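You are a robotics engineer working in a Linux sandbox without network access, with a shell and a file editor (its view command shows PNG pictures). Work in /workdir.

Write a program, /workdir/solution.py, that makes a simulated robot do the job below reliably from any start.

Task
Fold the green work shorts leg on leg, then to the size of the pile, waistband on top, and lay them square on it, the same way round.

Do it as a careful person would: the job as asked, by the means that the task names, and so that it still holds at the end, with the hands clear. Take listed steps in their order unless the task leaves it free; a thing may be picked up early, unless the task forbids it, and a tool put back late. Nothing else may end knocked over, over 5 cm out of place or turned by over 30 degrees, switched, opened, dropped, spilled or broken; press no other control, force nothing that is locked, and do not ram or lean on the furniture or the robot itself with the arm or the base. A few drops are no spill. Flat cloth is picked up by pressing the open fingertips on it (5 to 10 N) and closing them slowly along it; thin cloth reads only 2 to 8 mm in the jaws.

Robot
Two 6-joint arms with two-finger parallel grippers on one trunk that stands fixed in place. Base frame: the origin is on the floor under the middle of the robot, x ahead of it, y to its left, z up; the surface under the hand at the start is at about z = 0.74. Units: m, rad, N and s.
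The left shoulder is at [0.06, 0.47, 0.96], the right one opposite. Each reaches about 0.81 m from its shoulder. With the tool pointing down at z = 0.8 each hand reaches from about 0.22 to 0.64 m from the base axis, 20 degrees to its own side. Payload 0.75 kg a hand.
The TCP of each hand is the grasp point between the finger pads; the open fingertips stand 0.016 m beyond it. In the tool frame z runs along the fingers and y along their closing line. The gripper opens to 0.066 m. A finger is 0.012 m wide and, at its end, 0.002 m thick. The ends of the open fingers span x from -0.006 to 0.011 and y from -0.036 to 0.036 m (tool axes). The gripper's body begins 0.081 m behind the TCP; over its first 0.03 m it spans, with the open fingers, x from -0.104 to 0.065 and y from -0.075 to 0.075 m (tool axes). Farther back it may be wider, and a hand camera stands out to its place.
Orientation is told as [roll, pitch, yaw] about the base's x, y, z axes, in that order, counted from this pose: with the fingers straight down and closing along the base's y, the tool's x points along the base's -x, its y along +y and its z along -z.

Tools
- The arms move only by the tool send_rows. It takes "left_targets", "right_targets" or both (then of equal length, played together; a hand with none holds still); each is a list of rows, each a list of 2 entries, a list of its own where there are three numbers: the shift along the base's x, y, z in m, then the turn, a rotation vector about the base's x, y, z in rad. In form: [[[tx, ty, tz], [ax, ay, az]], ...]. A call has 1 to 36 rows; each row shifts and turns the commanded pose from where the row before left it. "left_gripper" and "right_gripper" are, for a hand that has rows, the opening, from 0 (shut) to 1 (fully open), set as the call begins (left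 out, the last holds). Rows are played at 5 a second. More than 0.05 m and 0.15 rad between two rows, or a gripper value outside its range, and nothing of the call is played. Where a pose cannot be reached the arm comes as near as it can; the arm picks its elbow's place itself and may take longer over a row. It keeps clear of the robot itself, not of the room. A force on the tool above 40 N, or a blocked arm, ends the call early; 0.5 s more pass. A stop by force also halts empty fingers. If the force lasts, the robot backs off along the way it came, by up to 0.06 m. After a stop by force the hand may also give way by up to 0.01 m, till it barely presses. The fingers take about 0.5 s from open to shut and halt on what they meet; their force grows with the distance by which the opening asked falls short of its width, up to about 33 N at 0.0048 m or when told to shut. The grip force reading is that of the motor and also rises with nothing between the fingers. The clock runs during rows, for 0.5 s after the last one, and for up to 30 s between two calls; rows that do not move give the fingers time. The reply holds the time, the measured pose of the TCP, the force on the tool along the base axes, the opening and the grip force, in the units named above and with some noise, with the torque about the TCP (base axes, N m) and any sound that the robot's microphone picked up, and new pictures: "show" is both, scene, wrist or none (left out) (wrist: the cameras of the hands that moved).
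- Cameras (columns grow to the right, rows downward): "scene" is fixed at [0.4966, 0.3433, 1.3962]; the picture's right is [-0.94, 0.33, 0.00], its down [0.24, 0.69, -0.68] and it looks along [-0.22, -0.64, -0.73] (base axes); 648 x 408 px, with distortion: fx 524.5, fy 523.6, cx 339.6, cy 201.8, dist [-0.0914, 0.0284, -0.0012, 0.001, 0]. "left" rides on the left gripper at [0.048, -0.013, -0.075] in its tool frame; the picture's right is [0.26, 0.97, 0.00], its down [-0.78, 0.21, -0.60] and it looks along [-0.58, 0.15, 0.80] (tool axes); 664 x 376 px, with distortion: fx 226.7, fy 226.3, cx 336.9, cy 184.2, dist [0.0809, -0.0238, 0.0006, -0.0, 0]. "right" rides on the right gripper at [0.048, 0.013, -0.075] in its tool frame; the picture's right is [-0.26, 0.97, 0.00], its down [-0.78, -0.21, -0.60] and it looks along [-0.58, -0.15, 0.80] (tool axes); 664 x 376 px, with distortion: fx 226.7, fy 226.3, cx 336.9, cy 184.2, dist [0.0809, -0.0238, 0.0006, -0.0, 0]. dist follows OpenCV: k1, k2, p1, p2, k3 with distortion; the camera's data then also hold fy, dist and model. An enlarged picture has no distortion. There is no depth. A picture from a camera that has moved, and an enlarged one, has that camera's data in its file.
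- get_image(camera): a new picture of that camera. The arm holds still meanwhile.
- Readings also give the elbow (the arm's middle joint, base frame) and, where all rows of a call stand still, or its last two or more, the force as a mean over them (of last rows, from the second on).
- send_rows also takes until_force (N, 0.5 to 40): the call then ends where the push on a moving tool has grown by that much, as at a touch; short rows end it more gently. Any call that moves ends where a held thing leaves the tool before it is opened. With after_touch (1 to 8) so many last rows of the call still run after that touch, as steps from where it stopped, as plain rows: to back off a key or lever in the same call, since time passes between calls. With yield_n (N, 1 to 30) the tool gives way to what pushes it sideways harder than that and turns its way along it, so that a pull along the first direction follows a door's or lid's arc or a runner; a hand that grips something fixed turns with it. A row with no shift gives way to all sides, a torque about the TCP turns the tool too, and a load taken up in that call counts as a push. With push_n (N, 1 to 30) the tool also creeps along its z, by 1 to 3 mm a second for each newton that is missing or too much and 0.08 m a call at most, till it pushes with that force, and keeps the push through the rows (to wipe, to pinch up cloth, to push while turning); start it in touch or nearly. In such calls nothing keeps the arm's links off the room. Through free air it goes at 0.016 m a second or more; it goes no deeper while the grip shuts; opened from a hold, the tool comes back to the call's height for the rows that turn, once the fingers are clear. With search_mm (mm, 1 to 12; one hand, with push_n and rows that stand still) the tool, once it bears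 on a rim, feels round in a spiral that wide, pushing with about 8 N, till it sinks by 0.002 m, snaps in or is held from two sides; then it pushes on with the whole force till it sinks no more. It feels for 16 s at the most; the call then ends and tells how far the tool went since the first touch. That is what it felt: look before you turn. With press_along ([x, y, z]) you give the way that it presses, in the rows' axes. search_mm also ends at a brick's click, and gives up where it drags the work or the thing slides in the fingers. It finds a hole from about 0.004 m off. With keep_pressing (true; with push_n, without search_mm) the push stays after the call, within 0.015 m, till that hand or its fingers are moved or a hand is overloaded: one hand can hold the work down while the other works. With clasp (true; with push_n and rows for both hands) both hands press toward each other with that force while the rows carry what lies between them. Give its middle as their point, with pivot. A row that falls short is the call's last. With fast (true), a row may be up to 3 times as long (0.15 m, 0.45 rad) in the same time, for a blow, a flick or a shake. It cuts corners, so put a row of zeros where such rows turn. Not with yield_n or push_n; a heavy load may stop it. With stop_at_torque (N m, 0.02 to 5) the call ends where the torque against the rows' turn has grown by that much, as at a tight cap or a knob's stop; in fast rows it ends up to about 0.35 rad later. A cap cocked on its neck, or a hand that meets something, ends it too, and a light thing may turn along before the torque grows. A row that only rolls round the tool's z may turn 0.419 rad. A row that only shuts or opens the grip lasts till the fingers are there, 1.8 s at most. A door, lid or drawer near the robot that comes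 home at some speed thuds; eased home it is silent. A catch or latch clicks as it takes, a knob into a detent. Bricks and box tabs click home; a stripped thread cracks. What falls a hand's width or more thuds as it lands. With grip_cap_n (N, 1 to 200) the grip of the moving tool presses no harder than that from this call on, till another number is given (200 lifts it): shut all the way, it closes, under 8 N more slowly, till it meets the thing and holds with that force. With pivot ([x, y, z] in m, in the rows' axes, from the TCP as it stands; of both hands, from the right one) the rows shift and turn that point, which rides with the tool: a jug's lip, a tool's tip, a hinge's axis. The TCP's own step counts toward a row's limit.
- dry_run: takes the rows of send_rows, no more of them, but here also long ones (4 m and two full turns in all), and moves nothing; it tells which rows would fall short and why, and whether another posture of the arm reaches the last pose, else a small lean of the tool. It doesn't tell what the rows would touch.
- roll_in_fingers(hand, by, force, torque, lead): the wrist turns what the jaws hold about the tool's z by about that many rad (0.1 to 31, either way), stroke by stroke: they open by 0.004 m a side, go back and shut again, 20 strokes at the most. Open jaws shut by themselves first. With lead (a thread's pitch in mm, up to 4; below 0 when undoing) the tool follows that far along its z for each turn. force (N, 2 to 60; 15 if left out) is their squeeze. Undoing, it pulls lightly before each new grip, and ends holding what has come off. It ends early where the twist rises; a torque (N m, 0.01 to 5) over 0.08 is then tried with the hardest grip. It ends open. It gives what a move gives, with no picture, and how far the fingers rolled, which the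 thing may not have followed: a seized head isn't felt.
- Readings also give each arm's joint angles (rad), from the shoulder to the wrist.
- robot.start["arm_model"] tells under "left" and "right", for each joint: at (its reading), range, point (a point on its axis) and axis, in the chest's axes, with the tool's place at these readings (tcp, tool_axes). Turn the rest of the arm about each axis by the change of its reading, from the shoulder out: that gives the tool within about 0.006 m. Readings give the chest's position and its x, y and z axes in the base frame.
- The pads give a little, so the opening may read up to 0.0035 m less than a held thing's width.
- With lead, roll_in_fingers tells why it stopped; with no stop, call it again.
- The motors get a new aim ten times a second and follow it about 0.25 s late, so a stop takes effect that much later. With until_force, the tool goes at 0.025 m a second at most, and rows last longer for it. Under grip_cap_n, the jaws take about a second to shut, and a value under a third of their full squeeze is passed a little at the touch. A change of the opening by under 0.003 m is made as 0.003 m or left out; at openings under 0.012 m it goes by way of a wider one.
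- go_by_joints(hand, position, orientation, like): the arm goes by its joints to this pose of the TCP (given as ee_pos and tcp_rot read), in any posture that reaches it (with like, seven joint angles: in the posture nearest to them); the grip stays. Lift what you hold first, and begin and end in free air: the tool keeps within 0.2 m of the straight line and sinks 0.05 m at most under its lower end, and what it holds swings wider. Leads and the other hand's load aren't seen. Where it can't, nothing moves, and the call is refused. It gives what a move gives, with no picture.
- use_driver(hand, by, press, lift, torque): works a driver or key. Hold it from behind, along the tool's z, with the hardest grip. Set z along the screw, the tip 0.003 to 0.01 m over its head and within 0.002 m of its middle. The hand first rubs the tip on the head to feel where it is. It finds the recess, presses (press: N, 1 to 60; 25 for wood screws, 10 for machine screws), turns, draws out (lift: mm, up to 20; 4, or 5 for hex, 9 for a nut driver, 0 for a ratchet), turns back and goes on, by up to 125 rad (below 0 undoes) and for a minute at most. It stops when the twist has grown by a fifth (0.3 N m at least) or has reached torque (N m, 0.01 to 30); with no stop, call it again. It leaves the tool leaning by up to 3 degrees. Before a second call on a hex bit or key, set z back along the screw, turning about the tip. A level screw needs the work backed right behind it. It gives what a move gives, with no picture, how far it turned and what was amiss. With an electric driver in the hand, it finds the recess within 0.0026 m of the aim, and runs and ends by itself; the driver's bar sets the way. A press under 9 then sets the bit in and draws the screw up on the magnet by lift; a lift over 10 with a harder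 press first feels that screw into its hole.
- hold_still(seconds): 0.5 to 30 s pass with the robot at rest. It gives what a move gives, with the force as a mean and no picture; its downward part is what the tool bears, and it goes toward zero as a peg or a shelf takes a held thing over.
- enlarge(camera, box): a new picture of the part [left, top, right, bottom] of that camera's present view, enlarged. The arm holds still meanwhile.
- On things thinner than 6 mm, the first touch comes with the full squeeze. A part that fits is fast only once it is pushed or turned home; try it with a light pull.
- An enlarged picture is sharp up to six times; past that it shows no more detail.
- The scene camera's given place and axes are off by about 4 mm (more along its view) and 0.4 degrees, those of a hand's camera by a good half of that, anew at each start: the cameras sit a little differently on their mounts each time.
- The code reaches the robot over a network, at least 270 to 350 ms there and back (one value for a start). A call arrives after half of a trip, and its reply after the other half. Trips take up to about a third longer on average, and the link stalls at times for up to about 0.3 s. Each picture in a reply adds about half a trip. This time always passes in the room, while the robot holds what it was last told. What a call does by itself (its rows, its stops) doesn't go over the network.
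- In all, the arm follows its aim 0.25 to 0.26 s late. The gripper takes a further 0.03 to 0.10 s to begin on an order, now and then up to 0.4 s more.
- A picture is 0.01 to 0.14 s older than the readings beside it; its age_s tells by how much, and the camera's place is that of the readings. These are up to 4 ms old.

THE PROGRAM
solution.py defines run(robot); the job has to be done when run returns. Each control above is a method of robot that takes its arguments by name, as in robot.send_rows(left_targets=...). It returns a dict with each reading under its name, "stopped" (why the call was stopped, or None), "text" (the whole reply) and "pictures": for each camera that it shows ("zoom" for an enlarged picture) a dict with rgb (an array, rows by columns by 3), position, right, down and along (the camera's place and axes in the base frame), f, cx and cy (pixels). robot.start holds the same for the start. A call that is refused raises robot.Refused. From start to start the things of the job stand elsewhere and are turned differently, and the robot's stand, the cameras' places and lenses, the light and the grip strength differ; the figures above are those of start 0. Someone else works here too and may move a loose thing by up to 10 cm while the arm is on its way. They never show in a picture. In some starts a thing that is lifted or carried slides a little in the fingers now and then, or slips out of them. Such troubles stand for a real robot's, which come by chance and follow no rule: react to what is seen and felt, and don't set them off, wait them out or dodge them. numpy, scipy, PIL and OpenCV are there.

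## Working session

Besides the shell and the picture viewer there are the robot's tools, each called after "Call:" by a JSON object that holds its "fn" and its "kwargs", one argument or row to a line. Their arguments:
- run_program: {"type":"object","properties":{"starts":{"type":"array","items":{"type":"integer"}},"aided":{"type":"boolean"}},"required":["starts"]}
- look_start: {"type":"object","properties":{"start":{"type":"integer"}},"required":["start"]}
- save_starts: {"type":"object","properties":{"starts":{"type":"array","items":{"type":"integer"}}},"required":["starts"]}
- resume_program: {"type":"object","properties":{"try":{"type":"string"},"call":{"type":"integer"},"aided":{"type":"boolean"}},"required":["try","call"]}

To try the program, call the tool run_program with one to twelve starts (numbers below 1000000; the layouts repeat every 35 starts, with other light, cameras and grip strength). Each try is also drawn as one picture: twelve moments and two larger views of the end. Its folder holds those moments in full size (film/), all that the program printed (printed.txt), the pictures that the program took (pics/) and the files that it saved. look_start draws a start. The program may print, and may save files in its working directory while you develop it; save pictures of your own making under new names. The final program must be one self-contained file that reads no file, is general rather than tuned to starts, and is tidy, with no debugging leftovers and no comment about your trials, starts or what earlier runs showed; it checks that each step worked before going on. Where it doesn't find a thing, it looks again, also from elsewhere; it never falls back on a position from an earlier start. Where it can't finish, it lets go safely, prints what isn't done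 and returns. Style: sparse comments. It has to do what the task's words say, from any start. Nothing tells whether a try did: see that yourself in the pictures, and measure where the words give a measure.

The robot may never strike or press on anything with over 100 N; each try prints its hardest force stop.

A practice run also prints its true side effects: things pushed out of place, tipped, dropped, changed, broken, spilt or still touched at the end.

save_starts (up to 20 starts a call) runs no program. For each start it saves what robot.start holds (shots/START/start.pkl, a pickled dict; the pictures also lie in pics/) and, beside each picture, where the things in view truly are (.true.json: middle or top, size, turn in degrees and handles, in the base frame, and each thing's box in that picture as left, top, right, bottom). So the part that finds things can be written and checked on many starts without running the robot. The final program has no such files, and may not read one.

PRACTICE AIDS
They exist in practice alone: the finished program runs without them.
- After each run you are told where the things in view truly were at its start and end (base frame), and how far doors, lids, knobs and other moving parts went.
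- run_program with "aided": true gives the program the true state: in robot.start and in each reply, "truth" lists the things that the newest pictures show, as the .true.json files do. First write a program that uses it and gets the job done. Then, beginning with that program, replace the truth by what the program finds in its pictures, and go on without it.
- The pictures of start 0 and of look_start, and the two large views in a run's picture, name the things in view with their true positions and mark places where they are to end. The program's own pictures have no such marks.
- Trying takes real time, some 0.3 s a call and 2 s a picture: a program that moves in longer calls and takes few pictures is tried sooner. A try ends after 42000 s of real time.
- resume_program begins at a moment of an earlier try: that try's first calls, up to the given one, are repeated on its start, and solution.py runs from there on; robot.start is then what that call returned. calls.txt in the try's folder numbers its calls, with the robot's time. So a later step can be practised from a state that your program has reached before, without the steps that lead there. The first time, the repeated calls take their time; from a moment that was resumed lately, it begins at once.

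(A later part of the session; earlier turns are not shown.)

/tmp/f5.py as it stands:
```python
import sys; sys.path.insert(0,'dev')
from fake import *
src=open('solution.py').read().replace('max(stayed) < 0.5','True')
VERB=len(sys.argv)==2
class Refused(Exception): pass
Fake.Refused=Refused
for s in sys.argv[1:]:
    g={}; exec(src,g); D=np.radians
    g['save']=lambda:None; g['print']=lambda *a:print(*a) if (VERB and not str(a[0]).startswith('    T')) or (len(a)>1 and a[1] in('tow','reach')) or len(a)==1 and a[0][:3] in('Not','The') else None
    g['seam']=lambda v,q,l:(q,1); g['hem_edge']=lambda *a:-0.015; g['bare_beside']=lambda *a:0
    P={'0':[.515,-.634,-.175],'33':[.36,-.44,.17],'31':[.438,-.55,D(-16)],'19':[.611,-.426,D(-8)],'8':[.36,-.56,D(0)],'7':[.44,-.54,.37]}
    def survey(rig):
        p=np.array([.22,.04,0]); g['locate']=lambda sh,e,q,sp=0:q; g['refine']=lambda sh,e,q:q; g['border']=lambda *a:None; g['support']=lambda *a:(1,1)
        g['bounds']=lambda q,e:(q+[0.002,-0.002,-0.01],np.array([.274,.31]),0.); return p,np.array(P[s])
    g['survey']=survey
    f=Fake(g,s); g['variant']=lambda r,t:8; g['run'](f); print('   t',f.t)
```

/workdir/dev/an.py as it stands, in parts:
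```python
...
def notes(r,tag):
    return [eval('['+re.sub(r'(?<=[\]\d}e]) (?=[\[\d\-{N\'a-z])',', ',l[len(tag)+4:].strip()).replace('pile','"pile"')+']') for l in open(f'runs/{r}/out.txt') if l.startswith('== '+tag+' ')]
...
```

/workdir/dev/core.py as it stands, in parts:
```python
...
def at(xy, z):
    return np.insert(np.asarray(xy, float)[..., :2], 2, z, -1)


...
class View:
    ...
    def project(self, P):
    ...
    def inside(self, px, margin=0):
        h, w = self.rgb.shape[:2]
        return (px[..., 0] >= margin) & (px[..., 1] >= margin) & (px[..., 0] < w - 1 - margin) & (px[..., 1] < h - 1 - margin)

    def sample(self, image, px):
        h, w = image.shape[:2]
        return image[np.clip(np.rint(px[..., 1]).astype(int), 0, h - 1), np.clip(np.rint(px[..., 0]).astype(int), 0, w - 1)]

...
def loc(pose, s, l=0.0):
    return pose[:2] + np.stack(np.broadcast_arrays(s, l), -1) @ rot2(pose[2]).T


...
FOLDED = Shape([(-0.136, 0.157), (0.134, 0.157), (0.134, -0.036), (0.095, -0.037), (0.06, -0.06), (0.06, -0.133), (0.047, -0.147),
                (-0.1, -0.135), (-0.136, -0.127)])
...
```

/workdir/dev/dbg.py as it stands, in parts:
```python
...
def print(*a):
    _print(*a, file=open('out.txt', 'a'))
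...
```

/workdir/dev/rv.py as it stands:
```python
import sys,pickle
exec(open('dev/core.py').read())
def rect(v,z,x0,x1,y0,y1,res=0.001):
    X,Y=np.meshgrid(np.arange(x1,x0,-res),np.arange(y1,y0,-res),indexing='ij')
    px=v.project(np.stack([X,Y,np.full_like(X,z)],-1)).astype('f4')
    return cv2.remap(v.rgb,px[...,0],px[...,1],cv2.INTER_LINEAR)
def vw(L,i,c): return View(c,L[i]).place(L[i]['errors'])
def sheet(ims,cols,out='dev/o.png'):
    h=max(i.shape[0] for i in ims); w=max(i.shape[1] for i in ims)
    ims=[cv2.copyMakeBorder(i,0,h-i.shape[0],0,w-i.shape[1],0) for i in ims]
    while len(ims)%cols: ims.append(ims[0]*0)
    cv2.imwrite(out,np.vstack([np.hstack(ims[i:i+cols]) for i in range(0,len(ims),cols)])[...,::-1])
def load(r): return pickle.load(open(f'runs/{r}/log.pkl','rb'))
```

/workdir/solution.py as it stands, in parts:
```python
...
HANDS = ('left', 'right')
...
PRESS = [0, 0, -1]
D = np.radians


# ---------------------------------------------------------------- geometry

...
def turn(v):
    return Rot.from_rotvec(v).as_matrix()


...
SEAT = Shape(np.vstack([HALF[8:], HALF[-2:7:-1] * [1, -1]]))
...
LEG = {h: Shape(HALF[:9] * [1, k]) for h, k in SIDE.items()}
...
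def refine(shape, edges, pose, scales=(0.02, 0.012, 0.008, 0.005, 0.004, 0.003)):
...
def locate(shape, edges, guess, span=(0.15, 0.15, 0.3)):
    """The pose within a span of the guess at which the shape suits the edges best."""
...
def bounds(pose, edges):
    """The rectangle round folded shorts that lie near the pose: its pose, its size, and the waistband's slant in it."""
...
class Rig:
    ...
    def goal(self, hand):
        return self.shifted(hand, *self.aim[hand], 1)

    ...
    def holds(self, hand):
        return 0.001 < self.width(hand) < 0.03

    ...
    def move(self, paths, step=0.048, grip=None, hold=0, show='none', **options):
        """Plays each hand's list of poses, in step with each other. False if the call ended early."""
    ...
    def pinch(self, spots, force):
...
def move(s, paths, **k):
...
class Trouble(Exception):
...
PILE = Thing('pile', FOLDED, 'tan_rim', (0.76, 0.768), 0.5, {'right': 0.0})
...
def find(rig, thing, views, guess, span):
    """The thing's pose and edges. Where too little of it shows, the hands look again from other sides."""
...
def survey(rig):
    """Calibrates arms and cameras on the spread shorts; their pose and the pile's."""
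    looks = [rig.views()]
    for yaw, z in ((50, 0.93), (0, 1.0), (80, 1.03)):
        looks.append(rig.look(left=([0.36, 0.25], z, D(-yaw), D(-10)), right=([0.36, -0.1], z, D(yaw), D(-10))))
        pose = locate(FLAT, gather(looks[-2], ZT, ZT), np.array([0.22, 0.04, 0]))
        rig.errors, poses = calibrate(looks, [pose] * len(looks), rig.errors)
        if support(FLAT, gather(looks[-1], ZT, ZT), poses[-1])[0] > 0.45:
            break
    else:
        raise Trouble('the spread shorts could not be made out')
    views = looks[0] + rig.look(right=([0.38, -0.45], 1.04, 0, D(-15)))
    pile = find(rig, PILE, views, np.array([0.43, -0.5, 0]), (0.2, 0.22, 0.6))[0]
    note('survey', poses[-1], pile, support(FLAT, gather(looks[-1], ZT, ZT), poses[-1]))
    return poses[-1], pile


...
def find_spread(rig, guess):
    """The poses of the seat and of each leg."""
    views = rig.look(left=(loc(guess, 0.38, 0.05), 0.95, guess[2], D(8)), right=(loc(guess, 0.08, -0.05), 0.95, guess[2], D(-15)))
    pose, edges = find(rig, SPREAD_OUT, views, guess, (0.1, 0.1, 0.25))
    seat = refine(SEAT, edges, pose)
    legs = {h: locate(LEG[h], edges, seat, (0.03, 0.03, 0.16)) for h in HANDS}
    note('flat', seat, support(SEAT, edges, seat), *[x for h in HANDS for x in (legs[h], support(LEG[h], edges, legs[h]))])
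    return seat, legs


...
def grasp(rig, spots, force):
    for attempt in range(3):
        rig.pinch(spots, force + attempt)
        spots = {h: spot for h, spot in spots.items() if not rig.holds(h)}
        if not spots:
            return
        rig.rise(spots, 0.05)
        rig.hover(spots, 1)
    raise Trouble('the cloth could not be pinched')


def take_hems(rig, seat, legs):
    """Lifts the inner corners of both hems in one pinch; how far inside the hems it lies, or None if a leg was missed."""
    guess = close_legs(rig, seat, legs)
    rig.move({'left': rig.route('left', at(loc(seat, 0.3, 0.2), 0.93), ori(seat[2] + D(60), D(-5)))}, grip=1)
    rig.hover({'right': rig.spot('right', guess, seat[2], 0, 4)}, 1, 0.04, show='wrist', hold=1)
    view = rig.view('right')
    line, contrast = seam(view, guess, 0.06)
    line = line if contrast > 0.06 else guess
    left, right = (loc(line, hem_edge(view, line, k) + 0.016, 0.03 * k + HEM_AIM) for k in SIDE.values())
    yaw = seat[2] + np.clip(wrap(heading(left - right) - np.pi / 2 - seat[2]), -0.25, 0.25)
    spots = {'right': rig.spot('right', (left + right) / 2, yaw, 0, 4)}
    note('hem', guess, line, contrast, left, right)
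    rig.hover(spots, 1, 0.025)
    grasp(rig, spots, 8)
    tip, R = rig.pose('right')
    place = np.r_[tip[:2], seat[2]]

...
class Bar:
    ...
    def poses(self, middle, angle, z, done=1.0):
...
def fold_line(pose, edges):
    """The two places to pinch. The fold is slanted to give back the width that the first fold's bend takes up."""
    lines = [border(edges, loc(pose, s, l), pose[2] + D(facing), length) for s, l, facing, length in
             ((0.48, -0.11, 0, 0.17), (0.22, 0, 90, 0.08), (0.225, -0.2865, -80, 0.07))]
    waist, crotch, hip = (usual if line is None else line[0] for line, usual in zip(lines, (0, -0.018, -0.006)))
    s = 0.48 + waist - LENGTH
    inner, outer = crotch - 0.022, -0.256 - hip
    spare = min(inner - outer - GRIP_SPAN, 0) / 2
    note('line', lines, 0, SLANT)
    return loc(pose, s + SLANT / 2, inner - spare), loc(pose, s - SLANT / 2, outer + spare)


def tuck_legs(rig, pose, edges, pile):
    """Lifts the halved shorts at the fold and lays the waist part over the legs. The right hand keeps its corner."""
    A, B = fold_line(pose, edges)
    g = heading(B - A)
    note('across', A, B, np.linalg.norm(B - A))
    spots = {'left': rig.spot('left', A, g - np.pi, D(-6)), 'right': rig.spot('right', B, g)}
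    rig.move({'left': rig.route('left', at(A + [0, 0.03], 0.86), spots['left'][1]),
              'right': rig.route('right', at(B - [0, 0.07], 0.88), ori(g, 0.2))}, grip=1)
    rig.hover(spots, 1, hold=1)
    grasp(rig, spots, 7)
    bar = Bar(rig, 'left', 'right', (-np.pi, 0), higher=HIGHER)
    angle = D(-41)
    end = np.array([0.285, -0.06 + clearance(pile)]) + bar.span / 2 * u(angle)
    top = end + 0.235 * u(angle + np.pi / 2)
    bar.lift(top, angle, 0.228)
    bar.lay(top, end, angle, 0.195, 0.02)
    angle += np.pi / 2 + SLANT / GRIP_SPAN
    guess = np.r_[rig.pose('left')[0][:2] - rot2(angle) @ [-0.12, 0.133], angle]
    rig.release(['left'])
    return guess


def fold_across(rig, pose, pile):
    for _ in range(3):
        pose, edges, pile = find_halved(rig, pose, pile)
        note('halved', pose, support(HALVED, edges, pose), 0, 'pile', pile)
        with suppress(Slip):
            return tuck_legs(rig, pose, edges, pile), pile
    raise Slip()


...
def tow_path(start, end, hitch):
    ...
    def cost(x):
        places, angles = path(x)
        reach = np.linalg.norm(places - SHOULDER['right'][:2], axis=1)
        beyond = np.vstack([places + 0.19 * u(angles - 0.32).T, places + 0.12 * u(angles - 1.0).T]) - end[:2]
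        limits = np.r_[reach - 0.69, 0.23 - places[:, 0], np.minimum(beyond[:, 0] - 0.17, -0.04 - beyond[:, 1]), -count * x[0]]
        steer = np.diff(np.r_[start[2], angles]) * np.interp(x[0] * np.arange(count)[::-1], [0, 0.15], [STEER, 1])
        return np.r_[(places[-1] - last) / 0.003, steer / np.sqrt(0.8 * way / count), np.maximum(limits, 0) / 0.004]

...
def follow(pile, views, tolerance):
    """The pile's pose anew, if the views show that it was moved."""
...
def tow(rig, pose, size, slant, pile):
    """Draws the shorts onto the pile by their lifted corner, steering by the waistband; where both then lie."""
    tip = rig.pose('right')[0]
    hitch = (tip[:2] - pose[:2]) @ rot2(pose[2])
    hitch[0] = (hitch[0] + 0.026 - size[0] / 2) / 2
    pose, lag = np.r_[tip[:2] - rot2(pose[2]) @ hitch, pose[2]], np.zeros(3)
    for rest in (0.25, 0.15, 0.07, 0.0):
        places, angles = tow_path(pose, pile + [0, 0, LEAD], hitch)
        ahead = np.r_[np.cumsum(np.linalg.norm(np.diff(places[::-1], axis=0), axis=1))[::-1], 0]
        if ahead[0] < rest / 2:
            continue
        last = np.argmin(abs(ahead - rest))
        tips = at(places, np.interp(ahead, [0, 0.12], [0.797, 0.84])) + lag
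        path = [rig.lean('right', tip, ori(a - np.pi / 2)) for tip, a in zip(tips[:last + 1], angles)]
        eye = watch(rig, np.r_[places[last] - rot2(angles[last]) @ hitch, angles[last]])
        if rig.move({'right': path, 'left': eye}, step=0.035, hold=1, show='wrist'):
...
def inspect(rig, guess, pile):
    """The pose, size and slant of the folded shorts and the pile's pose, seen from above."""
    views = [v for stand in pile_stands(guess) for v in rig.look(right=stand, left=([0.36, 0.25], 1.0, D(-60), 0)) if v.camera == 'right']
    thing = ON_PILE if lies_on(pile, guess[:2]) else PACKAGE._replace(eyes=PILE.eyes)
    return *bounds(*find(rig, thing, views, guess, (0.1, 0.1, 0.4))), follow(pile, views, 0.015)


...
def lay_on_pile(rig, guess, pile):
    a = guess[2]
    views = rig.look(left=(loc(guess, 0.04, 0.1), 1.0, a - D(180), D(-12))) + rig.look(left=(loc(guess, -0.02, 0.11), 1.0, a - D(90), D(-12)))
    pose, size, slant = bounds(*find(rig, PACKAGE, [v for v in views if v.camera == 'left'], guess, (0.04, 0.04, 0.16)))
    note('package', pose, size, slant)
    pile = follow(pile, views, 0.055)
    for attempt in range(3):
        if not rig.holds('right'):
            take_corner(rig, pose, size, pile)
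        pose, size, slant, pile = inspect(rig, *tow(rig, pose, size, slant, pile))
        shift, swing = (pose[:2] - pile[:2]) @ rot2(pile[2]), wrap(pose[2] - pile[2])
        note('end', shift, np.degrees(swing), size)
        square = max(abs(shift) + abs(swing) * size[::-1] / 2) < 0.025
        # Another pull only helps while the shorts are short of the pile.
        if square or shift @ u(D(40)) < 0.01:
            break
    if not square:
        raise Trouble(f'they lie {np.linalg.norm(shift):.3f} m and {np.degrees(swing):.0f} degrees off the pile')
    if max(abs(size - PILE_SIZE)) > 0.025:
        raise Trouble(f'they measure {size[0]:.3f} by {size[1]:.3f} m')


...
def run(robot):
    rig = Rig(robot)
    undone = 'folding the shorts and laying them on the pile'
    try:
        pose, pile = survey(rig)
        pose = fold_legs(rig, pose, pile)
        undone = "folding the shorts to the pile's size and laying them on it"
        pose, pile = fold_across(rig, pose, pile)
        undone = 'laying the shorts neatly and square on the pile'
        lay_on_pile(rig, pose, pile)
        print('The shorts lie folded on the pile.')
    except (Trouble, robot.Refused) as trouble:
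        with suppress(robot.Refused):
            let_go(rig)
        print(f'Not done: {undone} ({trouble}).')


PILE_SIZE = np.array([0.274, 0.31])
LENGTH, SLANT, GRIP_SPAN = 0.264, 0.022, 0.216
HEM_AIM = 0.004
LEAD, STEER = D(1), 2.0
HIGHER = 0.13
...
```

View /workdir/dev/o.png

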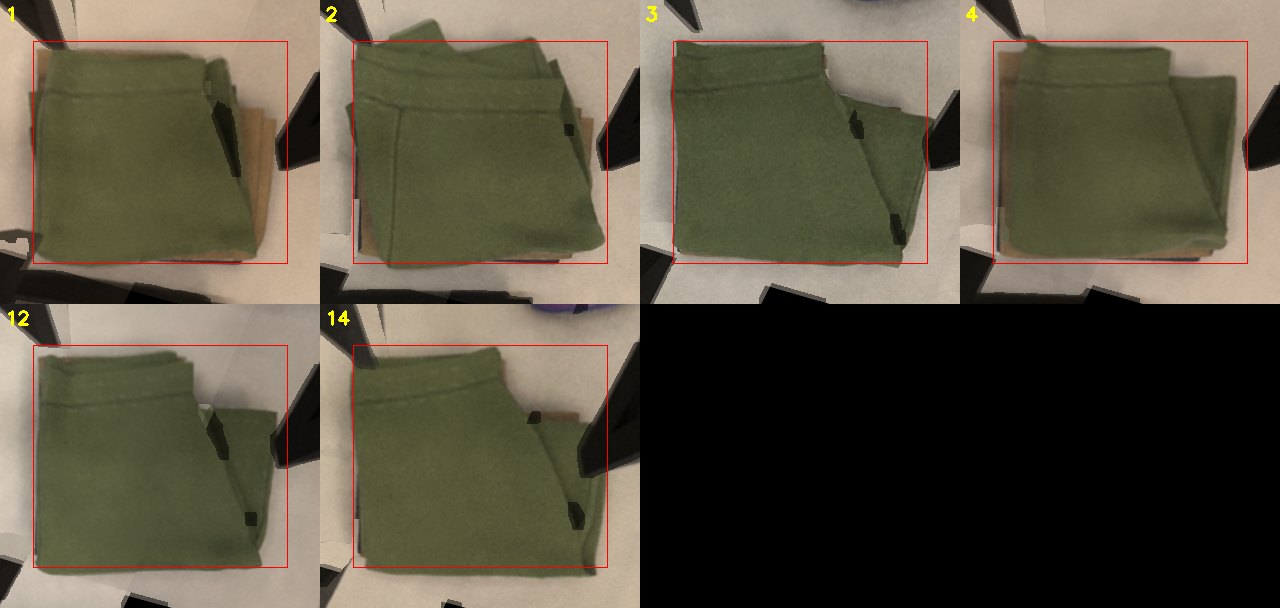

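```bash
cd /workdir; ls runs/026_start1 runs/026_start1/film; ls runs/026_start1/pics | tail -8; cat runs/026_start1/printed.txt | head; tail -3 runs/026_start1/calls.txt | cut -c1-200; cat dev/an.py
cat > /tmp/r1.py <<'EOF'
exec(open('dev/an.py').read())
import glob
for b in sys.argv[1:]:
  for d in sorted(glob.glob(f'runs/{b}_start*')):
    r=d[5:]; L=load(r); N={a[0]:(i,a) for i,a in pickle.load(open(d+'/notes.pkl','rb'))}
    if 'end' not in N: continue
    pile=np.array(N['halved'][1][5])
    V=[vw(L,i,'right') for i in [i for i in range(len(L)) if 'right' in L[i]['pictures']][-2:]]
    out=[]
    for m in (0.018,0.022,0.026):
        P=at(loc(pile,*(FOLDED.P-m*FOLDED.N).T),0.772)
        t=np.array([v.sample(v.tan,v.project(P))*v.inside(v.project(P)) for v in V]); g=np.array([v.sample(v.green,v.project(P))*v.inside(v.project(P)) for v in V])
        out+=[t.mean(1).round(2).tolist(), round(g.max(0).mean(),2)]
    print(r,out)
EOF
python3 /tmp/r1.py 023 025 026
```

```text
runs/026_start1:
calls.txt
film
film.png
log.pkl
notes.pkl
out.txt
pics
printed.txt
solution.py

runs/026_start1/film:
00_0s.png
01_12s.png
02_28s.png
03_45s.png
04_63s.png
05_78s.png
06_97s.png
07_115s.png
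08_129s.png
09_149s.png
10_178s.png
11_188s.png
093_scene.json
093_scene.png
094_left.json
094_left.png
094_right.json
094_right.png
094_scene.json
094_scene.png
75 179.6 s send_rows
76 183.3 s send_rows
77 187.2 s send_rows
exec(open('dev/rv.py').read()); exec(open('dev/rig.py').read())
import re
np.set_printoptions(precision=3,suppress=True,linewidth=220,legacy='1.25')
def idx(r,tag):
    return [int(m.group(1))-1 for m in re.finditer(r'^\[(\d+) '+tag, open(f'runs/{r}/out.txt').read(), re.M)]
def notes(r,tag):
    return [eval('['+re.sub(r'(?<=[\]\d}e]) (?=[\[\d\-{N\'a-z])',', ',l[len(tag)+4:].strip()).replace('pile','"pile"')+']') for l in open(f'runs/{r}/out.txt') if l.startswith('== '+tag+' ')]
def pose(L,i,h):
    g=Rig.__new__(Rig); g.errors=L[i]['errors']; g.now=L[i]; return g.pose(h)
def tr(L,i,name='green'):
    for t in L[i].get('truth') or []:
        if t['name'].startswith(name) and (name=='green' or t['centre'][2]>0.757): return t
def angs(R):
    a = np.degrees(Rot.from_matrix(R @ DOWN).as_euler('ZXY')); return np.array([a[0], -a[2], a[1]]).round(1)
class Top:
    def __init__(s,views,p,z,s0,s1,l0,l1,res=0.001):
        s.p,s.res,s.s1,s.l1=np.array(p),res,s1,l1
        S,Lt=np.meshgrid(np.arange(s1,s0,-res),np.arange(l1,l0,-res),indexing='ij')
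        P=s.p[:2]+np.stack([S,Lt],-1)@rot2(p[2]).T
        ims=[]
        for v in views:
            px=v.project(np.dstack([P,np.full_like(S,z)])).astype('f4')
            im=cv2.remap(v.rgb,px[...,0],px[...,1],cv2.INTER_LINEAR).astype('f4')
            d=np.linalg.norm(P-v.o[:2],axis=2)
            ok=cv2.erode((cv2.blur(im,(5,5))[...,1]>55).astype('u1'),np.ones((9,9),'u1')) if len(views)>1 else 1
            ims.append((im,ok*np.exp(-d/0.02)+1e-20))
        s.im=(sum(i*w[...,None] for i,w in ims)/sum(w for i,w in ims)[...,None]).astype('u1').copy()
    def px(s,q):
        q=(np.array(q)[...,:2]-s.p[:2])@rot2(s.p[2]); return np.stack([(s.l1-q[...,1])/s.res,(s.s1-q[...,0])/s.res],-1).round().astype('i4')
    def poly(s,shape,p=None,c=(255,0,0)):
        p=s.p if p is None else np.array(p); cv2.polylines(s.im,[s.px(p[:2]+shape.polygon@rot2(p[2]).T)],True,c,1)
    def dot(s,q,c=(255,255,0)): cv2.circle(s.im,tuple(int(x) for x in s.px(q)),3,c,-1)
    def text(s,t): cv2.putText(s.im,str(t),(5,20),0,0.6,(255,255,0),2)Traceback (most recent call last):
  File "/tmp/r1.py", line 12, in <module>
    t=np.array([v.sample(v.tan,v.project(P))*v.inside(v.project(P)) for v in V]); g=np.array([v.sample(v.green,v.project(P))*v.inside(v.project(P)) for v in V])
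                         ^^^^^
AttributeError: 'View' object has no attribute 'tan'
```

```bash
cd /workdir; cat dev/rv.py; sed -i "s/V=\[vw(L,i,'right') for/V=[vw(L,i,'right').segment(View('right',L[0] if 'right' in L[0]['pictures'] else next(x for x in L if 'right' in x['pictures'])).white()) for/" /tmp/r1.py; python3 /tmp/r1.py 023 025 026
```

```text
import sys,pickle
exec(open('dev/core.py').read())
def rect(v,z,x0,x1,y0,y1,res=0.001):
    X,Y=np.meshgrid(np.arange(x1,x0,-res),np.arange(y1,y0,-res),indexing='ij')
    px=v.project(np.stack([X,Y,np.full_like(X,z)],-1)).astype('f4')
    return cv2.remap(v.rgb,px[...,0],px[...,1],cv2.INTER_LINEAR)
def vw(L,i,c): return View(c,L[i]).place(L[i]['errors'])
def sheet(ims,cols,out='dev/o.png'):
    h=max(i.shape[0] for i in ims); w=max(i.shape[1] for i in ims)
    ims=[cv2.copyMakeBorder(i,0,h-i.shape[0],0,w-i.shape[1],0) for i in ims]
    while len(ims)%cols: ims.append(ims[0]*0)
    cv2.imwrite(out,np.vstack([np.hstack(ims[i:i+cols]) for i in range(0,len(ims),cols)])[...,::-1])
def load(r): return pickle.load(open(f'runs/{r}/log.pkl','rb'))
023_start35 [[0.0, 0.0], 0.99, [0.0, 0.0], 0.99, [0.0, 0.0], 0.99]
023_start39 [[0.0, 0.01], 0.97, [0.0, 0.01], 0.98, [0.0, 0.01], 0.98]
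023_start43 [[0.03, 0.08], 0.87, [0.03, 0.04], 0.94, [0.02, 0.04], 0.95]
023_start44 [[0.01, 0.03], 0.98, [0.01, 0.01], 0.99, [0.01, 0.01], 0.99]
023_start48 [[0.05, 0.11], 0.86, [0.03, 0.06], 0.94, [0.02, 0.04], 0.96]
023_start51 [[0.0, 0.0], 0.99, [0.0, 0.0], 1.0, [0.0, 0.0], 1.0]
023_start54 [[0.0, 0.0], 0.82, [0.0, 0.0], 0.83, [0.0, 0.0], 0.84]
023_start57 [[0.04, 0.05], 0.94, [0.02, 0.03], 0.96, [0.02, 0.03], 0.97]
023_start58 [[0.0, 0.0], 1.0, [0.0, 0.0], 1.0, [0.0, 0.0], 1.0]
023_start61 [[0.0, 0.0], 0.99, [0.0, 0.0], 0.99, [0.0, 0.0], 0.99]
023_start66 [[0.0, 0.0], 0.99, [0.0, 0.0], 0.99, [0.0, 0.0], 0.99]
023_start68 [[0.0, 0.0], 0.99, [0.0, 0.0], 0.99, [0.0, 0.0], 0.99]
025_start101 [[0.01, 0.01], 0.98, [0.01, 0.01], 0.99, [0.01, 0.01], 0.99]
025_start103 [[0.0, 0.0], 0.99, [0.0, 0.0], 0.99, [0.0, 0.0], 0.99]
025_start70 [[0.0, 0.0], 0.99, [0.0, 0.0], 0.99, [0.0, 0.0], 0.99]
025_start75 [[0.0, 0.0], 0.99, [0.0, 0.0], 0.99, [0.0, 0.0], 0.99]
025_start77 [[0.01, 0.01], 0.97, [0.01, 0.01], 0.97, [0.01, 0.01], 0.97]
025_start78 [[0.0, 0.0], 0.99, [0.0, 0.0], 0.99, [0.0, 0.0], 0.99]
025_start81 [[0.0, 0.0], 0.99, [0.0, 0.0], 0.99, [0.0, 0.0], 0.99]
025_start83 [[0.01, 0.01], 0.99, [0.01, 0.01], 0.99, [0.01, 0.01], 0.99]
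025_start86 [[0.0, 0.0], 0.99, [0.0, 0.0], 0.99, [0.0, 0.0], 0.99]
025_start89 [[0.0, 0.0], 0.79, [0.0, 0.0], 0.81, [0.0, 0.0], 0.82]
025_start93 [[0.0, 0.0], 0.99, [0.0, 0.0], 0.99, [0.0, 0.0], 0.99]
025_start98 [[0.01, 0.01], 0.98, [0.01, 0.01], 0.98, [0.01, 0.01], 0.99]
026_start1 [[0.17, 0.02], 0.79, [0.16, 0.01], 0.82, [0.15, 0.01], 0.83]
026_start12 [[0.0, 0.01], 0.99, [0.0, 0.0], 0.99, [0.0, 0.0], 0.99]
026_start14 [[0.0, 0.0], 0.97, [0.0, 0.0], 0.98, [0.0, 0.0], 0.98]
026_start2 [[0.08, 0.07], 0.9, [0.04, 0.05], 0.94, [0.02, 0.03], 0.97]
026_start3 [[0.0, 0.0], 0.99, [0.0, 0.0], 0.99, [0.0, 0.0], 0.99]
026_start4 [[0.02, 0.21], 0.81, [0.01, 0.11], 0.84, [0.01, 0.08], 0.9]
```

```bash
cd /workdir; cat > dev/mkfinal.py <<'EOF'
import re
core, rig, job = (open(f'dev/{n}.py').read() for n in ('core', 'rig', 'j7'))
def sub(s, a, b):
    assert s.count(a) == 1, (s.count(a), a)
    return s.replace(a, b)
job = job[:job.index('\n\nPILE_SIZE = ')]
job = re.sub(r'^ *note\(.*\n', '', job, flags=re.M)
job = sub(job, '''    note_''', '') if 0 else job
job = sub(job, '''    seat = refine(SEAT, edges, pose)
    legs = {h: locate(LEG[h], edges, seat, (0.03, 0.03, 0.16)) for h in HANDS}
    return seat, legs
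''', '''    seat = refine(SEAT, edges, pose)
    return seat, {h: locate(LEG[h], edges, seat, (0.03, 0.03, 0.16)) for h in HANDS}
''')
job = sub(job, '''    pile = find(rig, PILE, views, np.array([0.43, -0.5, 0]), (0.2, 0.22, 0.6))[0]
    return poses[-1], pile
''', '''    return poses[-1], find(rig, PILE, views, np.array([0.43, -0.5, 0]), (0.2, 0.22, 0.6))[0]
''')
job = sub(job, '''    """The pose, size and slant of the folded shorts and the pile's pose, seen from above."""''',
 '''    """Seen from above: the folded shorts' pose, size and slant, the pile's pose, and whether the pile is covered."""''')
job = sub(job, '''    return *bounds(*find(rig, thing, views, guess, (0.1, 0.1, 0.4))), follow(pile, views, 0.015)
''', '''    pile = follow(pile, views, 0.015)
    ring = at(loc(pile, *(FOLDED.P - TOLERANCE * FOLDED.N).T), 0.772)
    bare = max((v.sample(v.tan, v.project(ring)) * v.inside(v.project(ring))).mean() for v in views)
    return *bounds(*find(rig, thing, views, guess, (0.1, 0.1, 0.4))), pile, bare < 0.06
''')
job = sub(job, 'pose, size, slant, pile = inspect(', 'pose, size, slant, pile, covered = inspect(')
job = sub(job, 'size[::-1] / 2) < 0.025', 'size[::-1] / 2) < TOLERANCE')
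job = sub(job, '''    if max(abs(size - PILE_SIZE)) > 0.025:
        raise Trouble(f'they measure {size[0]:.3f} by {size[1]:.3f} m')
''', '''    if max(abs(size - PILE_SIZE)) > TOLERANCE:
        raise Trouble(f'they measure {size[0]:.3f} by {size[1]:.3f} m')
    if not covered:
        raise Trouble('they leave part of the pile bare')
''')
job = sub(job, '''    for attempt in range(3):
        if not rig.holds('right'):''', '''    for _ in range(3):
        if not rig.holds('right'):''')
job = sub(job, 'except (Trouble, robot.Refused) as trouble', 'except (Trouble, ValueError, robot.Refused) as trouble')
job = sub(job, '0.03 * k + HEM_AIM', '0.03 * k + 0.004')
job = sub(job, 'higher=HIGHER', 'higher=0.13')
job = sub(job, '[STEER, 1]', '[2, 1]')
job = sub(job, 'pile + [0, 0, LEAD]', 'pile + [0, 0, D(1)]')
job = sub(job, 'waist - LENGTH', 'waist - FOLD_DEPTH')
job = job.replace('SLANT', 'FOLD_SLANT')
core = sub(core, 'D = np.radians\n', '''D = np.radians
PILE_SIZE, TOLERANCE = np.array([0.274, 0.31]), 0.025
FOLD_DEPTH, FOLD_SLANT, GRIP_SPAN = 0.263, 0.021, 0.216
''')
head = '"""Folds the green shorts leg on leg, then across, and draws them square onto the pile."""\n'
open('dev/final.py', 'w').write(head + core.rstrip('\n') + '\n\n\n' + rig.strip('\n') + '\n\n\n' + job.strip('\n') + '\n')
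EOF
python3 dev/mkfinal.py && cp dev/final.py solution.py && python3 -m pyflakes solution.py; grep -n "note\|print" solution.py; awk 'length>150' solution.py | wc -l; wc -l solution.py
python3 - <<'EOF'
import ast,re
s=open('solution.py').read(); t=ast.parse(s)
names=[n.name for n in ast.walk(t) if isinstance(n,(ast.FunctionDef,ast.ClassDef))]+[x.id for n in t.body if isinstance(n,ast.Assign) for tg in n.targets for x in ast.walk(tg) if isinstance(x,ast.Name)]
print([n for n in names if len(re.findall(r'\b'+n+r'\b',s))<2])
for f in ast.walk(t):
    if isinstance(f,ast.FunctionDef):
        st={x.id for x in ast.walk(f) if isinstance(x,ast.Name) and isinstance(x.ctx,ast.Store)}|{a.arg for a in f.args.args}; ld={x.id for x in ast.walk(f) if isinstance(x,ast.Name) and isinstance(x.ctx,ast.Load)}
        if st-ld-{'_'}: print(f.name,st-ld)
EOF
python3 /tmp/f5.py 19 0 33 31 2>&1 | grep -v '!! hands' | tail
```

```text
977:        print('The shorts lie folded on the pile.')
981:        print(f'Not done: {undone} ({trouble}).')
1
981 solution.py
['run']
sample {'self'}
__init__ {'self'}
  File "<string>", line 974, in run
  File "<string>", line 828, in fold_across
  File "<string>", line 615, in find_halved
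  File "<string>", line 504, in look
  File "<string>", line 469, in move
  File "<string>", line 441, in send
  File "/workdir/dev/fake.py", line 17, in send_rows
    if e.max()>0.0085 or e[1:].max()>0.004: print('   !!',h,p,g['angs'](R),e)
                                                              ~^^^^^^^^
KeyError: 'angs'
python3.13: No module named pyflakes
```

```bash
cd /workdir; sed -i "s/g\['save'\]=lambda:None;/g['save']=lambda:None; g.setdefault('angs',lambda R:0);/" /tmp/f5.py; python3 /tmp/f5.py 19 0 33 31 2>&1 | grep -v '!! hands' | tail; awk 'length>150' solution.py; sed -n 1,30p solution.py
```

```text
   !! right [ 0.49208258 -0.62976137  1.06274443] 0 [0.0038725  0.         0.         0.         0.00405312 0.
 0.         0.        ]
   !! right [ 0.49208258 -0.62976137  1.06274443] 0 [0.0038725  0.         0.         0.         0.00405312 0.
 0.         0.        ]
Not done: laying the shorts neatly and square on the pile (they leave part of the pile bare).
   t 111.89999999999998
Not done: laying the shorts neatly and square on the pile (they leave part of the pile bare).
   t 108.89999999999996
Not done: laying the shorts neatly and square on the pile (they leave part of the pile bare).
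   t 111.69999999999997
                self.move({h: (self.goal(h)[0], self.goal(h)[1] @ turn([-1.2 * off[h], 0, 0])) for h in spots}, hold=1, push_n=force, press_along=PRESS)
"""Folds the green shorts leg on leg, then across, and draws them square onto the pile."""
from collections import namedtuple
from contextlib import suppress

import cv2
import numpy as np
from scipy.ndimage import median_filter
from scipy.optimize import least_squares
from scipy.spatial import cKDTree
from scipy.spatial.transform import Rotation as Rot

HANDS = ('left', 'right')
SHOULDER = {'left': np.array([0.06, 0.47, 0.96]), 'right': np.array([0.06, -0.47, 0.96])}
UPPER, FORE, HAND, CRANK = 0.3059, 0.300, 0.1997, 0.1974
DOWN = np.diag([-1.0, 1.0, -1.0])
TIP = np.array([0.0025, 0, 0.016])
HULL = np.array([(x, y, z) for x, w, z in [(0.065, 0.035, -0.081), (0.035, 0.075, -0.081), (-0.035, 0.075, -0.081),
                                           (-0.104, 0.03, -0.081), (0.02, 0.055, -0.04), (0.04, 0.05, -0.15)] for y in (w, -w)])
TURNS = np.stack(np.meshgrid(*[np.linspace(-1, 1, 15)] * 2, [0.0]), -1).reshape(-1, 3)
ZT = 0.742
Z = np.array([0, 0, 1.0])
PRESS = [0, 0, -1]
D = np.radians
PILE_SIZE, TOLERANCE = np.array([0.274, 0.31]), 0.025
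FOLD_DEPTH, FOLD_SLANT, GRIP_SPAN = 0.263, 0.021, 0.216


# ---------------------------------------------------------------- geometry

def u(a):
```

```bash
cd /workdir; python3 - <<'EOF'
s=open('dev/mkfinal.py').read()
s=s.replace('''core = sub(core, 'D = np.radians\\n', \'\'\'D = np.radians
PILE_SIZE, TOLERANCE = np.array([0.274, 0.31]), 0.025
FOLD_DEPTH, FOLD_SLANT, GRIP_SPAN = 0.263, 0.021, 0.216
\'\'\')
''','''core = sub(core, 'D = np.radians\\n', \'\'\'D = np.radians
PILE_SIZE, TOLERANCE = np.array([0.274, 0.31]), 0.025
# The cross fold: its distance from the waistband, its skew, and how far apart the hands hold it.
FOLD_DEPTH, FOLD_SLANT, GRIP_SPAN = 0.263, 0.021, 0.216
\'\'\')
core = sub(core, 'ZT = 0.742\\n', 'ZT = 0.742  # level of cloth that lies on the table\\n')
rig = sub(rig, """                self.move({h: (self.goal(h)[0], self.goal(h)[1] @ turn([-1.2 * off[h], 0, 0])) for h in spots}, hold=1, push_n=force, press_along=PRESS)
""", """                level = {h: (self.goal(h)[0], self.goal(h)[1] @ turn([-1.2 * off[h], 0, 0])) for h in spots}
                self.move(level, hold=1, push_n=force, press_along=PRESS)
""")
rig = sub(rig, """    def pinch(self, spots, force):
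""", \'\'\'    def pinch(self, spots, force):
        """Presses the open fingertips level on the cloth and closes them slowly."""
\'\'\')
''')
open('dev/mkfinal.py','w').write(s)
EOF
python3 dev/mkfinal.py && cp dev/final.py solution.py && python3 /tmp/f5.py 19 31 2>&1 | grep -v '!! hands' | tail -4; grep -n '#' solution.py; md5sum solution.py
```

```text
Not done: laying the shorts neatly and square on the pile (they leave part of the pile bare).
   t 112.29999999999997
Not done: laying the shorts neatly and square on the pile (they leave part of the pile bare).
   t 111.69999999999997
20:ZT = 0.742  # level of cloth that lies on the table
25:# The cross fold: its distance from the waistband, its skew, and how far apart the hands hold it.
29:# ---------------------------------------------------------------- geometry
106:# ---------------------------------------------------------------- pictures
237:# Half of the shorts' outline, from the hem line toward the waist and from the centre seam outward.
246:# Folded shorts, from their middle toward the waistband and toward the centre seam.
250:# Likely errors: per arm six joints, the base and the camera's mount; then the scene camera.
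389:# ---------------------------------------------------------------- motion
546:# ---------------------------------------------------------------- finding things
623:# ---------------------------------------------------------------- leg on leg
703:    # A leg that was missed stays where its corner lay.
795:# ---------------------------------------------------------------- to the pile's size
837:# ---------------------------------------------------------------- onto the pile
906:        # Lifting the corner draws the waistband's near end back.
950:        # Another pull only helps while the shorts are short of the pile.
220609334ddf454f4d7bd98a72f4cd41  solution.py
```

Call:
{"fn": "run_program", "kwargs": {
  "starts": [1050,1051,1052,1053,1054,1055,1056,1057,1058,1059,1060,1061],
  "aided": false
}}

```text
start 1050: the program ran to its end; ended at 149 s after 60 calls; force stops 0; side effects: none; picture: runs/027_start1050/film.png
truly, at the start (base frame, m): green work shorts middle [0.468, -0.08, 0.743], its own corners (two of the hem, then the upper outer ends) [[0.23, 0.237, 0.746], [0.23, -0.397, 0.746], [0.709, -0.279, 0.747], [0.709, 0.114, 0.751]], the middle of its top edge [0.71, -0.08, 0.742], 100% lying open
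truly, at the end (base frame, m): green work shorts middle [0.501, -0.617, 0.783], its own corners (two of the hem, then the upper outer ends) [[0.547, -0.798, 0.785], [0.518, -0.798, 0.769], [0.641, -0.69, 0.792], [0.636, -0.69, 0.774]], the middle of its top edge [0.663, -0.511, 0.775], 31% lying open; folded work shorts middle [0.515, -0.634, 0.764], turned -100.0 degrees; folded work shorts middle [0.5, -0.624, 0.748], turned -102.0 degrees; laundry detergent middle [0.8, -0.77, 0.881], turned -82.0 degrees
The shorts lie folded on the pile.

start 1051: the program ran to its end; ended at 139 s after 60 calls; force stops 0; side effects: none; picture: runs/027_start1051/film.png
truly, at the start (base frame, m): green work shorts middle [0.468, 0.079, 0.743], its own corners (two of the hem, then the upper outer ends) [[0.223, 0.39, 0.746], [0.238, -0.244, 0.746], [0.714, -0.113, 0.747], [0.704, 0.279, 0.751]], the middle of its top edge [0.71, 0.085, 0.742], 100% lying open; folded work shorts middle [0.356, -0.491, 0.764], turned -82.0 degrees
truly, at the end (base frame, m): green work shorts middle [0.342, -0.469, 0.782], its own corners (two of the hem, then the upper outer ends) [[0.449, -0.621, 0.787], [0.426, -0.634, 0.773], [0.498, -0.485, 0.792], [0.494, -0.493, 0.777]], the middle of its top edge [0.46, -0.311, 0.778], 31% lying open; folded work shorts middle [0.356, -0.491, 0.764], turned -82.0 degrees; folded work shorts middle [0.338, -0.49, 0.748], turned -84.0 degrees
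The shorts lie folded on the pile.

start 1052: the program ran to its end; ended at 137 s after 64 calls; force stops 0; side effects: none; picture: runs/027_start1052/film.png
truly, at the start (base frame, m): green work shorts middle [0.418, 0.02, 0.743], its own corners (two of the hem, then the upper outer ends) [[0.18, 0.337, 0.746], [0.18, -0.297, 0.746], [0.66, -0.178, 0.747], [0.659, 0.215, 0.751]], the middle of its top edge [0.66, 0.02, 0.742], 100% lying open
truly, at the end (base frame, m): green work shorts middle [0.346, -0.514, 0.782], its own corners (two of the hem, then the upper outer ends) [[0.424, -0.683, 0.787], [0.395, -0.689, 0.773], [0.502, -0.553, 0.791], [0.499, -0.556, 0.775]], the middle of its top edge [0.487, -0.373, 0.78], 31% lying open; folded work shorts middle [0.363, -0.537, 0.764], turned -89.0 degrees; folded work shorts middle [0.344, -0.54, 0.748], turned -92.0 degrees
The shorts lie folded on the pile.

start 1053: the program ran to its end; ended at 148 s after 64 calls; force stops 0; side effects: none; picture: runs/027_start1053/film.png
truly, at the start (base frame, m): green work shorts middle [0.418, 0.02, 0.743], its own corners (two of the hem, then the upper outer ends) [[0.18, 0.337, 0.746], [0.18, -0.297, 0.746], [0.659, -0.179, 0.747], [0.659, 0.214, 0.751]], the middle of its top edge [0.66, 0.02, 0.742], 100% lying open; folded work shorts middle [0.49, -0.528, 0.764], turned -92.0 degrees; folded work shorts middle [0.47, -0.527, 0.748], turned -94.0 degrees
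truly, at the end (base frame, m): green work shorts middle [0.474, -0.508, 0.782], its own corners (two of the hem, then the upper outer ends) [[0.545, -0.678, 0.785], [0.513, -0.689, 0.772], [0.627, -0.56, 0.791], [0.622, -0.555, 0.773]], the middle of its top edge [0.623, -0.378, 0.78], 32% lying open; folded work shorts middle [0.49, -0.528, 0.764], turned -92.0 degrees; folded work shorts middle [0.47, -0.527, 0.748], turned -94.0 degrees; laundry detergent middle [0.75, -0.67, 0.881], turned -82.0 degrees
The shorts lie folded on the pile.

start 1054: the program ran to its end; ended at 141 s after 65 calls; force stops 0; side effects: none; picture: runs/027_start1054/film.png
truly, at the start (base frame, m): green work shorts middle [0.418, -0.03, 0.743], its own corners (two of the hem, then the upper outer ends) [[0.18, 0.287, 0.746], [0.18, -0.347, 0.746], [0.659, -0.229, 0.747], [0.659, 0.164, 0.751]], the middle of its top edge [0.66, -0.03, 0.742], 100% lying open
truly, at the end (base frame, m): green work shorts middle [0.35, -0.552, 0.782], its own corners (two of the hem, then the upper outer ends) [[0.429, -0.713, 0.794], [0.403, -0.719, 0.772], [0.508, -0.588, 0.794], [0.506, -0.594, 0.778]], the middle of its top edge [0.489, -0.409, 0.778], 31% lying open; folded work shorts middle [0.373, -0.569, 0.764], turned -87.0 degrees; folded work shorts middle [0.353, -0.57, 0.748], turned -90.0 degrees
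The shorts lie folded on the pile.

start 1055: the program ran to its end; ended at 143 s after 65 calls; force stops 0; side effects: none; picture: runs/027_start1055/film.png
truly, at the start (base frame, m): green work shorts middle [0.418, 0.02, 0.743], its own corners (two of the hem, then the upper outer ends) [[0.18, 0.337, 0.746], [0.18, -0.297, 0.746], [0.659, -0.179, 0.747], [0.659, 0.214, 0.751]], the middle of its top edge [0.66, 0.02, 0.742], 100% lying open
truly, at the end (base frame, m): green work shorts middle [0.446, -0.508, 0.782], its own corners (two of the hem, then the upper outer ends) [[0.574, -0.631, 0.783], [0.546, -0.666, 0.767], [0.612, -0.482, 0.786], [0.598, -0.505, 0.774]], the middle of its top edge [0.536, -0.339, 0.776], 32% lying open; folded work shorts middle [0.479, -0.518, 0.764], turned -70.0 degrees; folded work shorts middle [0.455, -0.512, 0.748], turned -72.0 degrees; laundry detergent middle [0.75, -0.67, 0.881], turned -82.0 degrees
The shorts lie folded on the pile.

start 1056: the program ran to its end; ended at 149 s after 66 calls; force stops 0; side effects: none; picture: runs/027_start1056/film.png
truly, at the start (base frame, m): green work shorts middle [0.418, 0.02, 0.743], its own corners (two of the hem, then the upper outer ends) [[0.18, 0.337, 0.746], [0.18, -0.297, 0.746], [0.659, -0.179, 0.747], [0.659, 0.214, 0.751]], the middle of its top edge [0.66, 0.02, 0.742], 100% lying open; folded work shorts middle [0.485, -0.502, 0.764], turned -95.0 degrees; folded work shorts middle [0.465, -0.496, 0.748], turned -97.0 degrees
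truly, at the end (base frame, m): green work shorts middle [0.482, -0.483, 0.782], its own corners (two of the hem, then the upper outer ends) [[0.543, -0.661, 0.786], [0.511, -0.665, 0.772], [0.624, -0.545, 0.792], [0.613, -0.556, 0.776]], the middle of its top edge [0.642, -0.374, 0.772], 31% lying open; folded work shorts middle [0.485, -0.502, 0.764], turned -95.0 degrees; folded work shorts middle [0.465, -0.496, 0.748], turned -97.0 degrees; laundry detergent middle [0.751, -0.67, 0.881], turned -84.0 degrees
The shorts lie folded on the pile.

start 1057: the program ran to its end; ended at 147 s after 63 calls; force stops 0; side effects: none; picture: runs/027_start1057/film.png
truly, at the start (base frame, m): green work shorts middle [0.418, 0.02, 0.743], its own corners (two of the hem, then the upper outer ends) [[0.18, 0.337, 0.746], [0.18, -0.297, 0.746], [0.659, -0.179, 0.747], [0.659, 0.214, 0.751]], the middle of its top edge [0.66, 0.02, 0.742], 100% lying open
truly, at the end (base frame, m): green work shorts middle [0.424, -0.535, 0.783], its own corners (two of the hem, then the upper outer ends) [[0.554, -0.66, 0.781], [0.528, -0.676, 0.769], [0.584, -0.523, 0.792], [0.582, -0.539, 0.776]], the middle of its top edge [0.518, -0.367, 0.774], 30% lying open; folded work shorts middle [0.444, -0.537, 0.764], turned -69.0 degrees; folded work shorts middle [0.42, -0.531, 0.748], turned -71.0 degrees
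The shorts lie folded on the pile.

start 1058: the program ran to its end; ended at 143 s after 65 calls; force stops 0; side effects: none; picture: runs/027_start1058/film.png
truly, at the start (base frame, m): green work shorts middle [0.418, 0.02, 0.743], its own corners (two of the hem, then the upper outer ends) [[0.18, 0.337, 0.746], [0.18, -0.297, 0.746], [0.659, -0.179, 0.747], [0.659, 0.214, 0.751]], the middle of its top edge [0.66, 0.02, 0.742], 100% lying open
truly, at the end (base frame, m): green work shorts middle [0.443, -0.514, 0.783], its own corners (two of the hem, then the upper outer ends) [[0.462, -0.688, 0.788], [0.436, -0.69, 0.772], [0.569, -0.612, 0.793], [0.559, -0.618, 0.777]], the middle of its top edge [0.624, -0.446, 0.779], 30% lying open; folded work shorts middle [0.455, -0.529, 0.764], turned -108.0 degrees; folded work shorts middle [0.447, -0.513, 0.748], turned -110.0 degrees; laundry detergent middle [0.75, -0.67, 0.881], turned -82.0 degrees
The shorts lie folded on the pile.

start 1059: the program ran to its end; ended at 152 s after 66 calls; force stops 0; side effects: none; picture: runs/027_start1059/film.png
truly, at the start (base frame, m): green work shorts middle [0.418, 0.02, 0.743], its own corners (two of the hem, then the upper outer ends) [[0.18, 0.337, 0.746], [0.18, -0.297, 0.746], [0.659, -0.179, 0.747], [0.659, 0.214, 0.751]], the middle of its top edge [0.66, 0.02, 0.742], 100% lying open
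truly, at the end (base frame, m): green work shorts middle [0.409, -0.525, 0.783], its own corners (two of the hem, then the upper outer ends) [[0.452, -0.699, 0.796], [0.446, -0.694, 0.773], [0.555, -0.597, 0.781], [0.57, -0.563, 0.771]], the middle of its top edge [0.569, -0.415, 0.797], 31% lying open; folded work shorts middle [0.412, -0.548, 0.764], turned -93.0 degrees; folded work shorts middle [0.392, -0.544, 0.748], turned -96.0 degrees
The shorts lie folded on the pile.

start 1060: the program ran to its end; ended at 137 s after 60 calls; force stops 0; side effects: none; picture: runs/027_start1060/film.png
truly, at the start (base frame, m): green work shorts middle [0.468, 0.12, 0.743], its own corners (two of the hem, then the upper outer ends) [[0.23, 0.437, 0.746], [0.23, -0.197, 0.746], [0.71, -0.079, 0.747], [0.709, 0.314, 0.751]], the middle of its top edge [0.71, 0.12, 0.742], 100% lying open
truly, at the end (base frame, m): green work shorts middle [0.529, -0.4, 0.782], its own corners (two of the hem, then the upper outer ends) [[0.647, -0.537, 0.786], [0.624, -0.552, 0.773], [0.691, -0.394, 0.792], [0.683, -0.408, 0.778]], the middle of its top edge [0.63, -0.23, 0.776], 30% lying open; folded work shorts middle [0.548, -0.414, 0.764], turned -73.0 degrees; folded work shorts middle [0.527, -0.41, 0.748], turned -76.0 degrees; laundry detergent middle [0.8, -0.57, 0.881], turned -82.0 degrees
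The shorts lie folded on the pile.

start 1061: the program ran to its end; ended at 153 s after 65 calls; force stops 0; side effects: none; picture: runs/027_start1061/film.png
truly, at the start (base frame, m): green work shorts middle [0.418, -0.03, 0.743], its own corners (two of the hem, then the upper outer ends) [[0.18, 0.287, 0.746], [0.18, -0.347, 0.746], [0.659, -0.229, 0.747], [0.659, 0.164, 0.751]], the middle of its top edge [0.66, -0.03, 0.742], 100% lying open; folded work shorts middle [0.38, -0.556, 0.764], turned -97.0 degrees; folded work shorts middle [0.362, -0.548, 0.748], turned -99.0 degrees
truly, at the end (base frame, m): green work shorts middle [0.36, -0.536, 0.782], its own corners (two of the hem, then the upper outer ends) [[0.423, -0.71, 0.785], [0.396, -0.721, 0.77], [0.504, -0.597, 0.794], [0.5, -0.589, 0.774]], the middle of its top edge [0.513, -0.411, 0.784], 31% lying open; folded work shorts middle [0.38, -0.556, 0.764], turned -97.0 degrees; folded work shorts middle [0.362, -0.548, 0.748], turned -99.0 degrees
The shorts lie folded on the pile.
```

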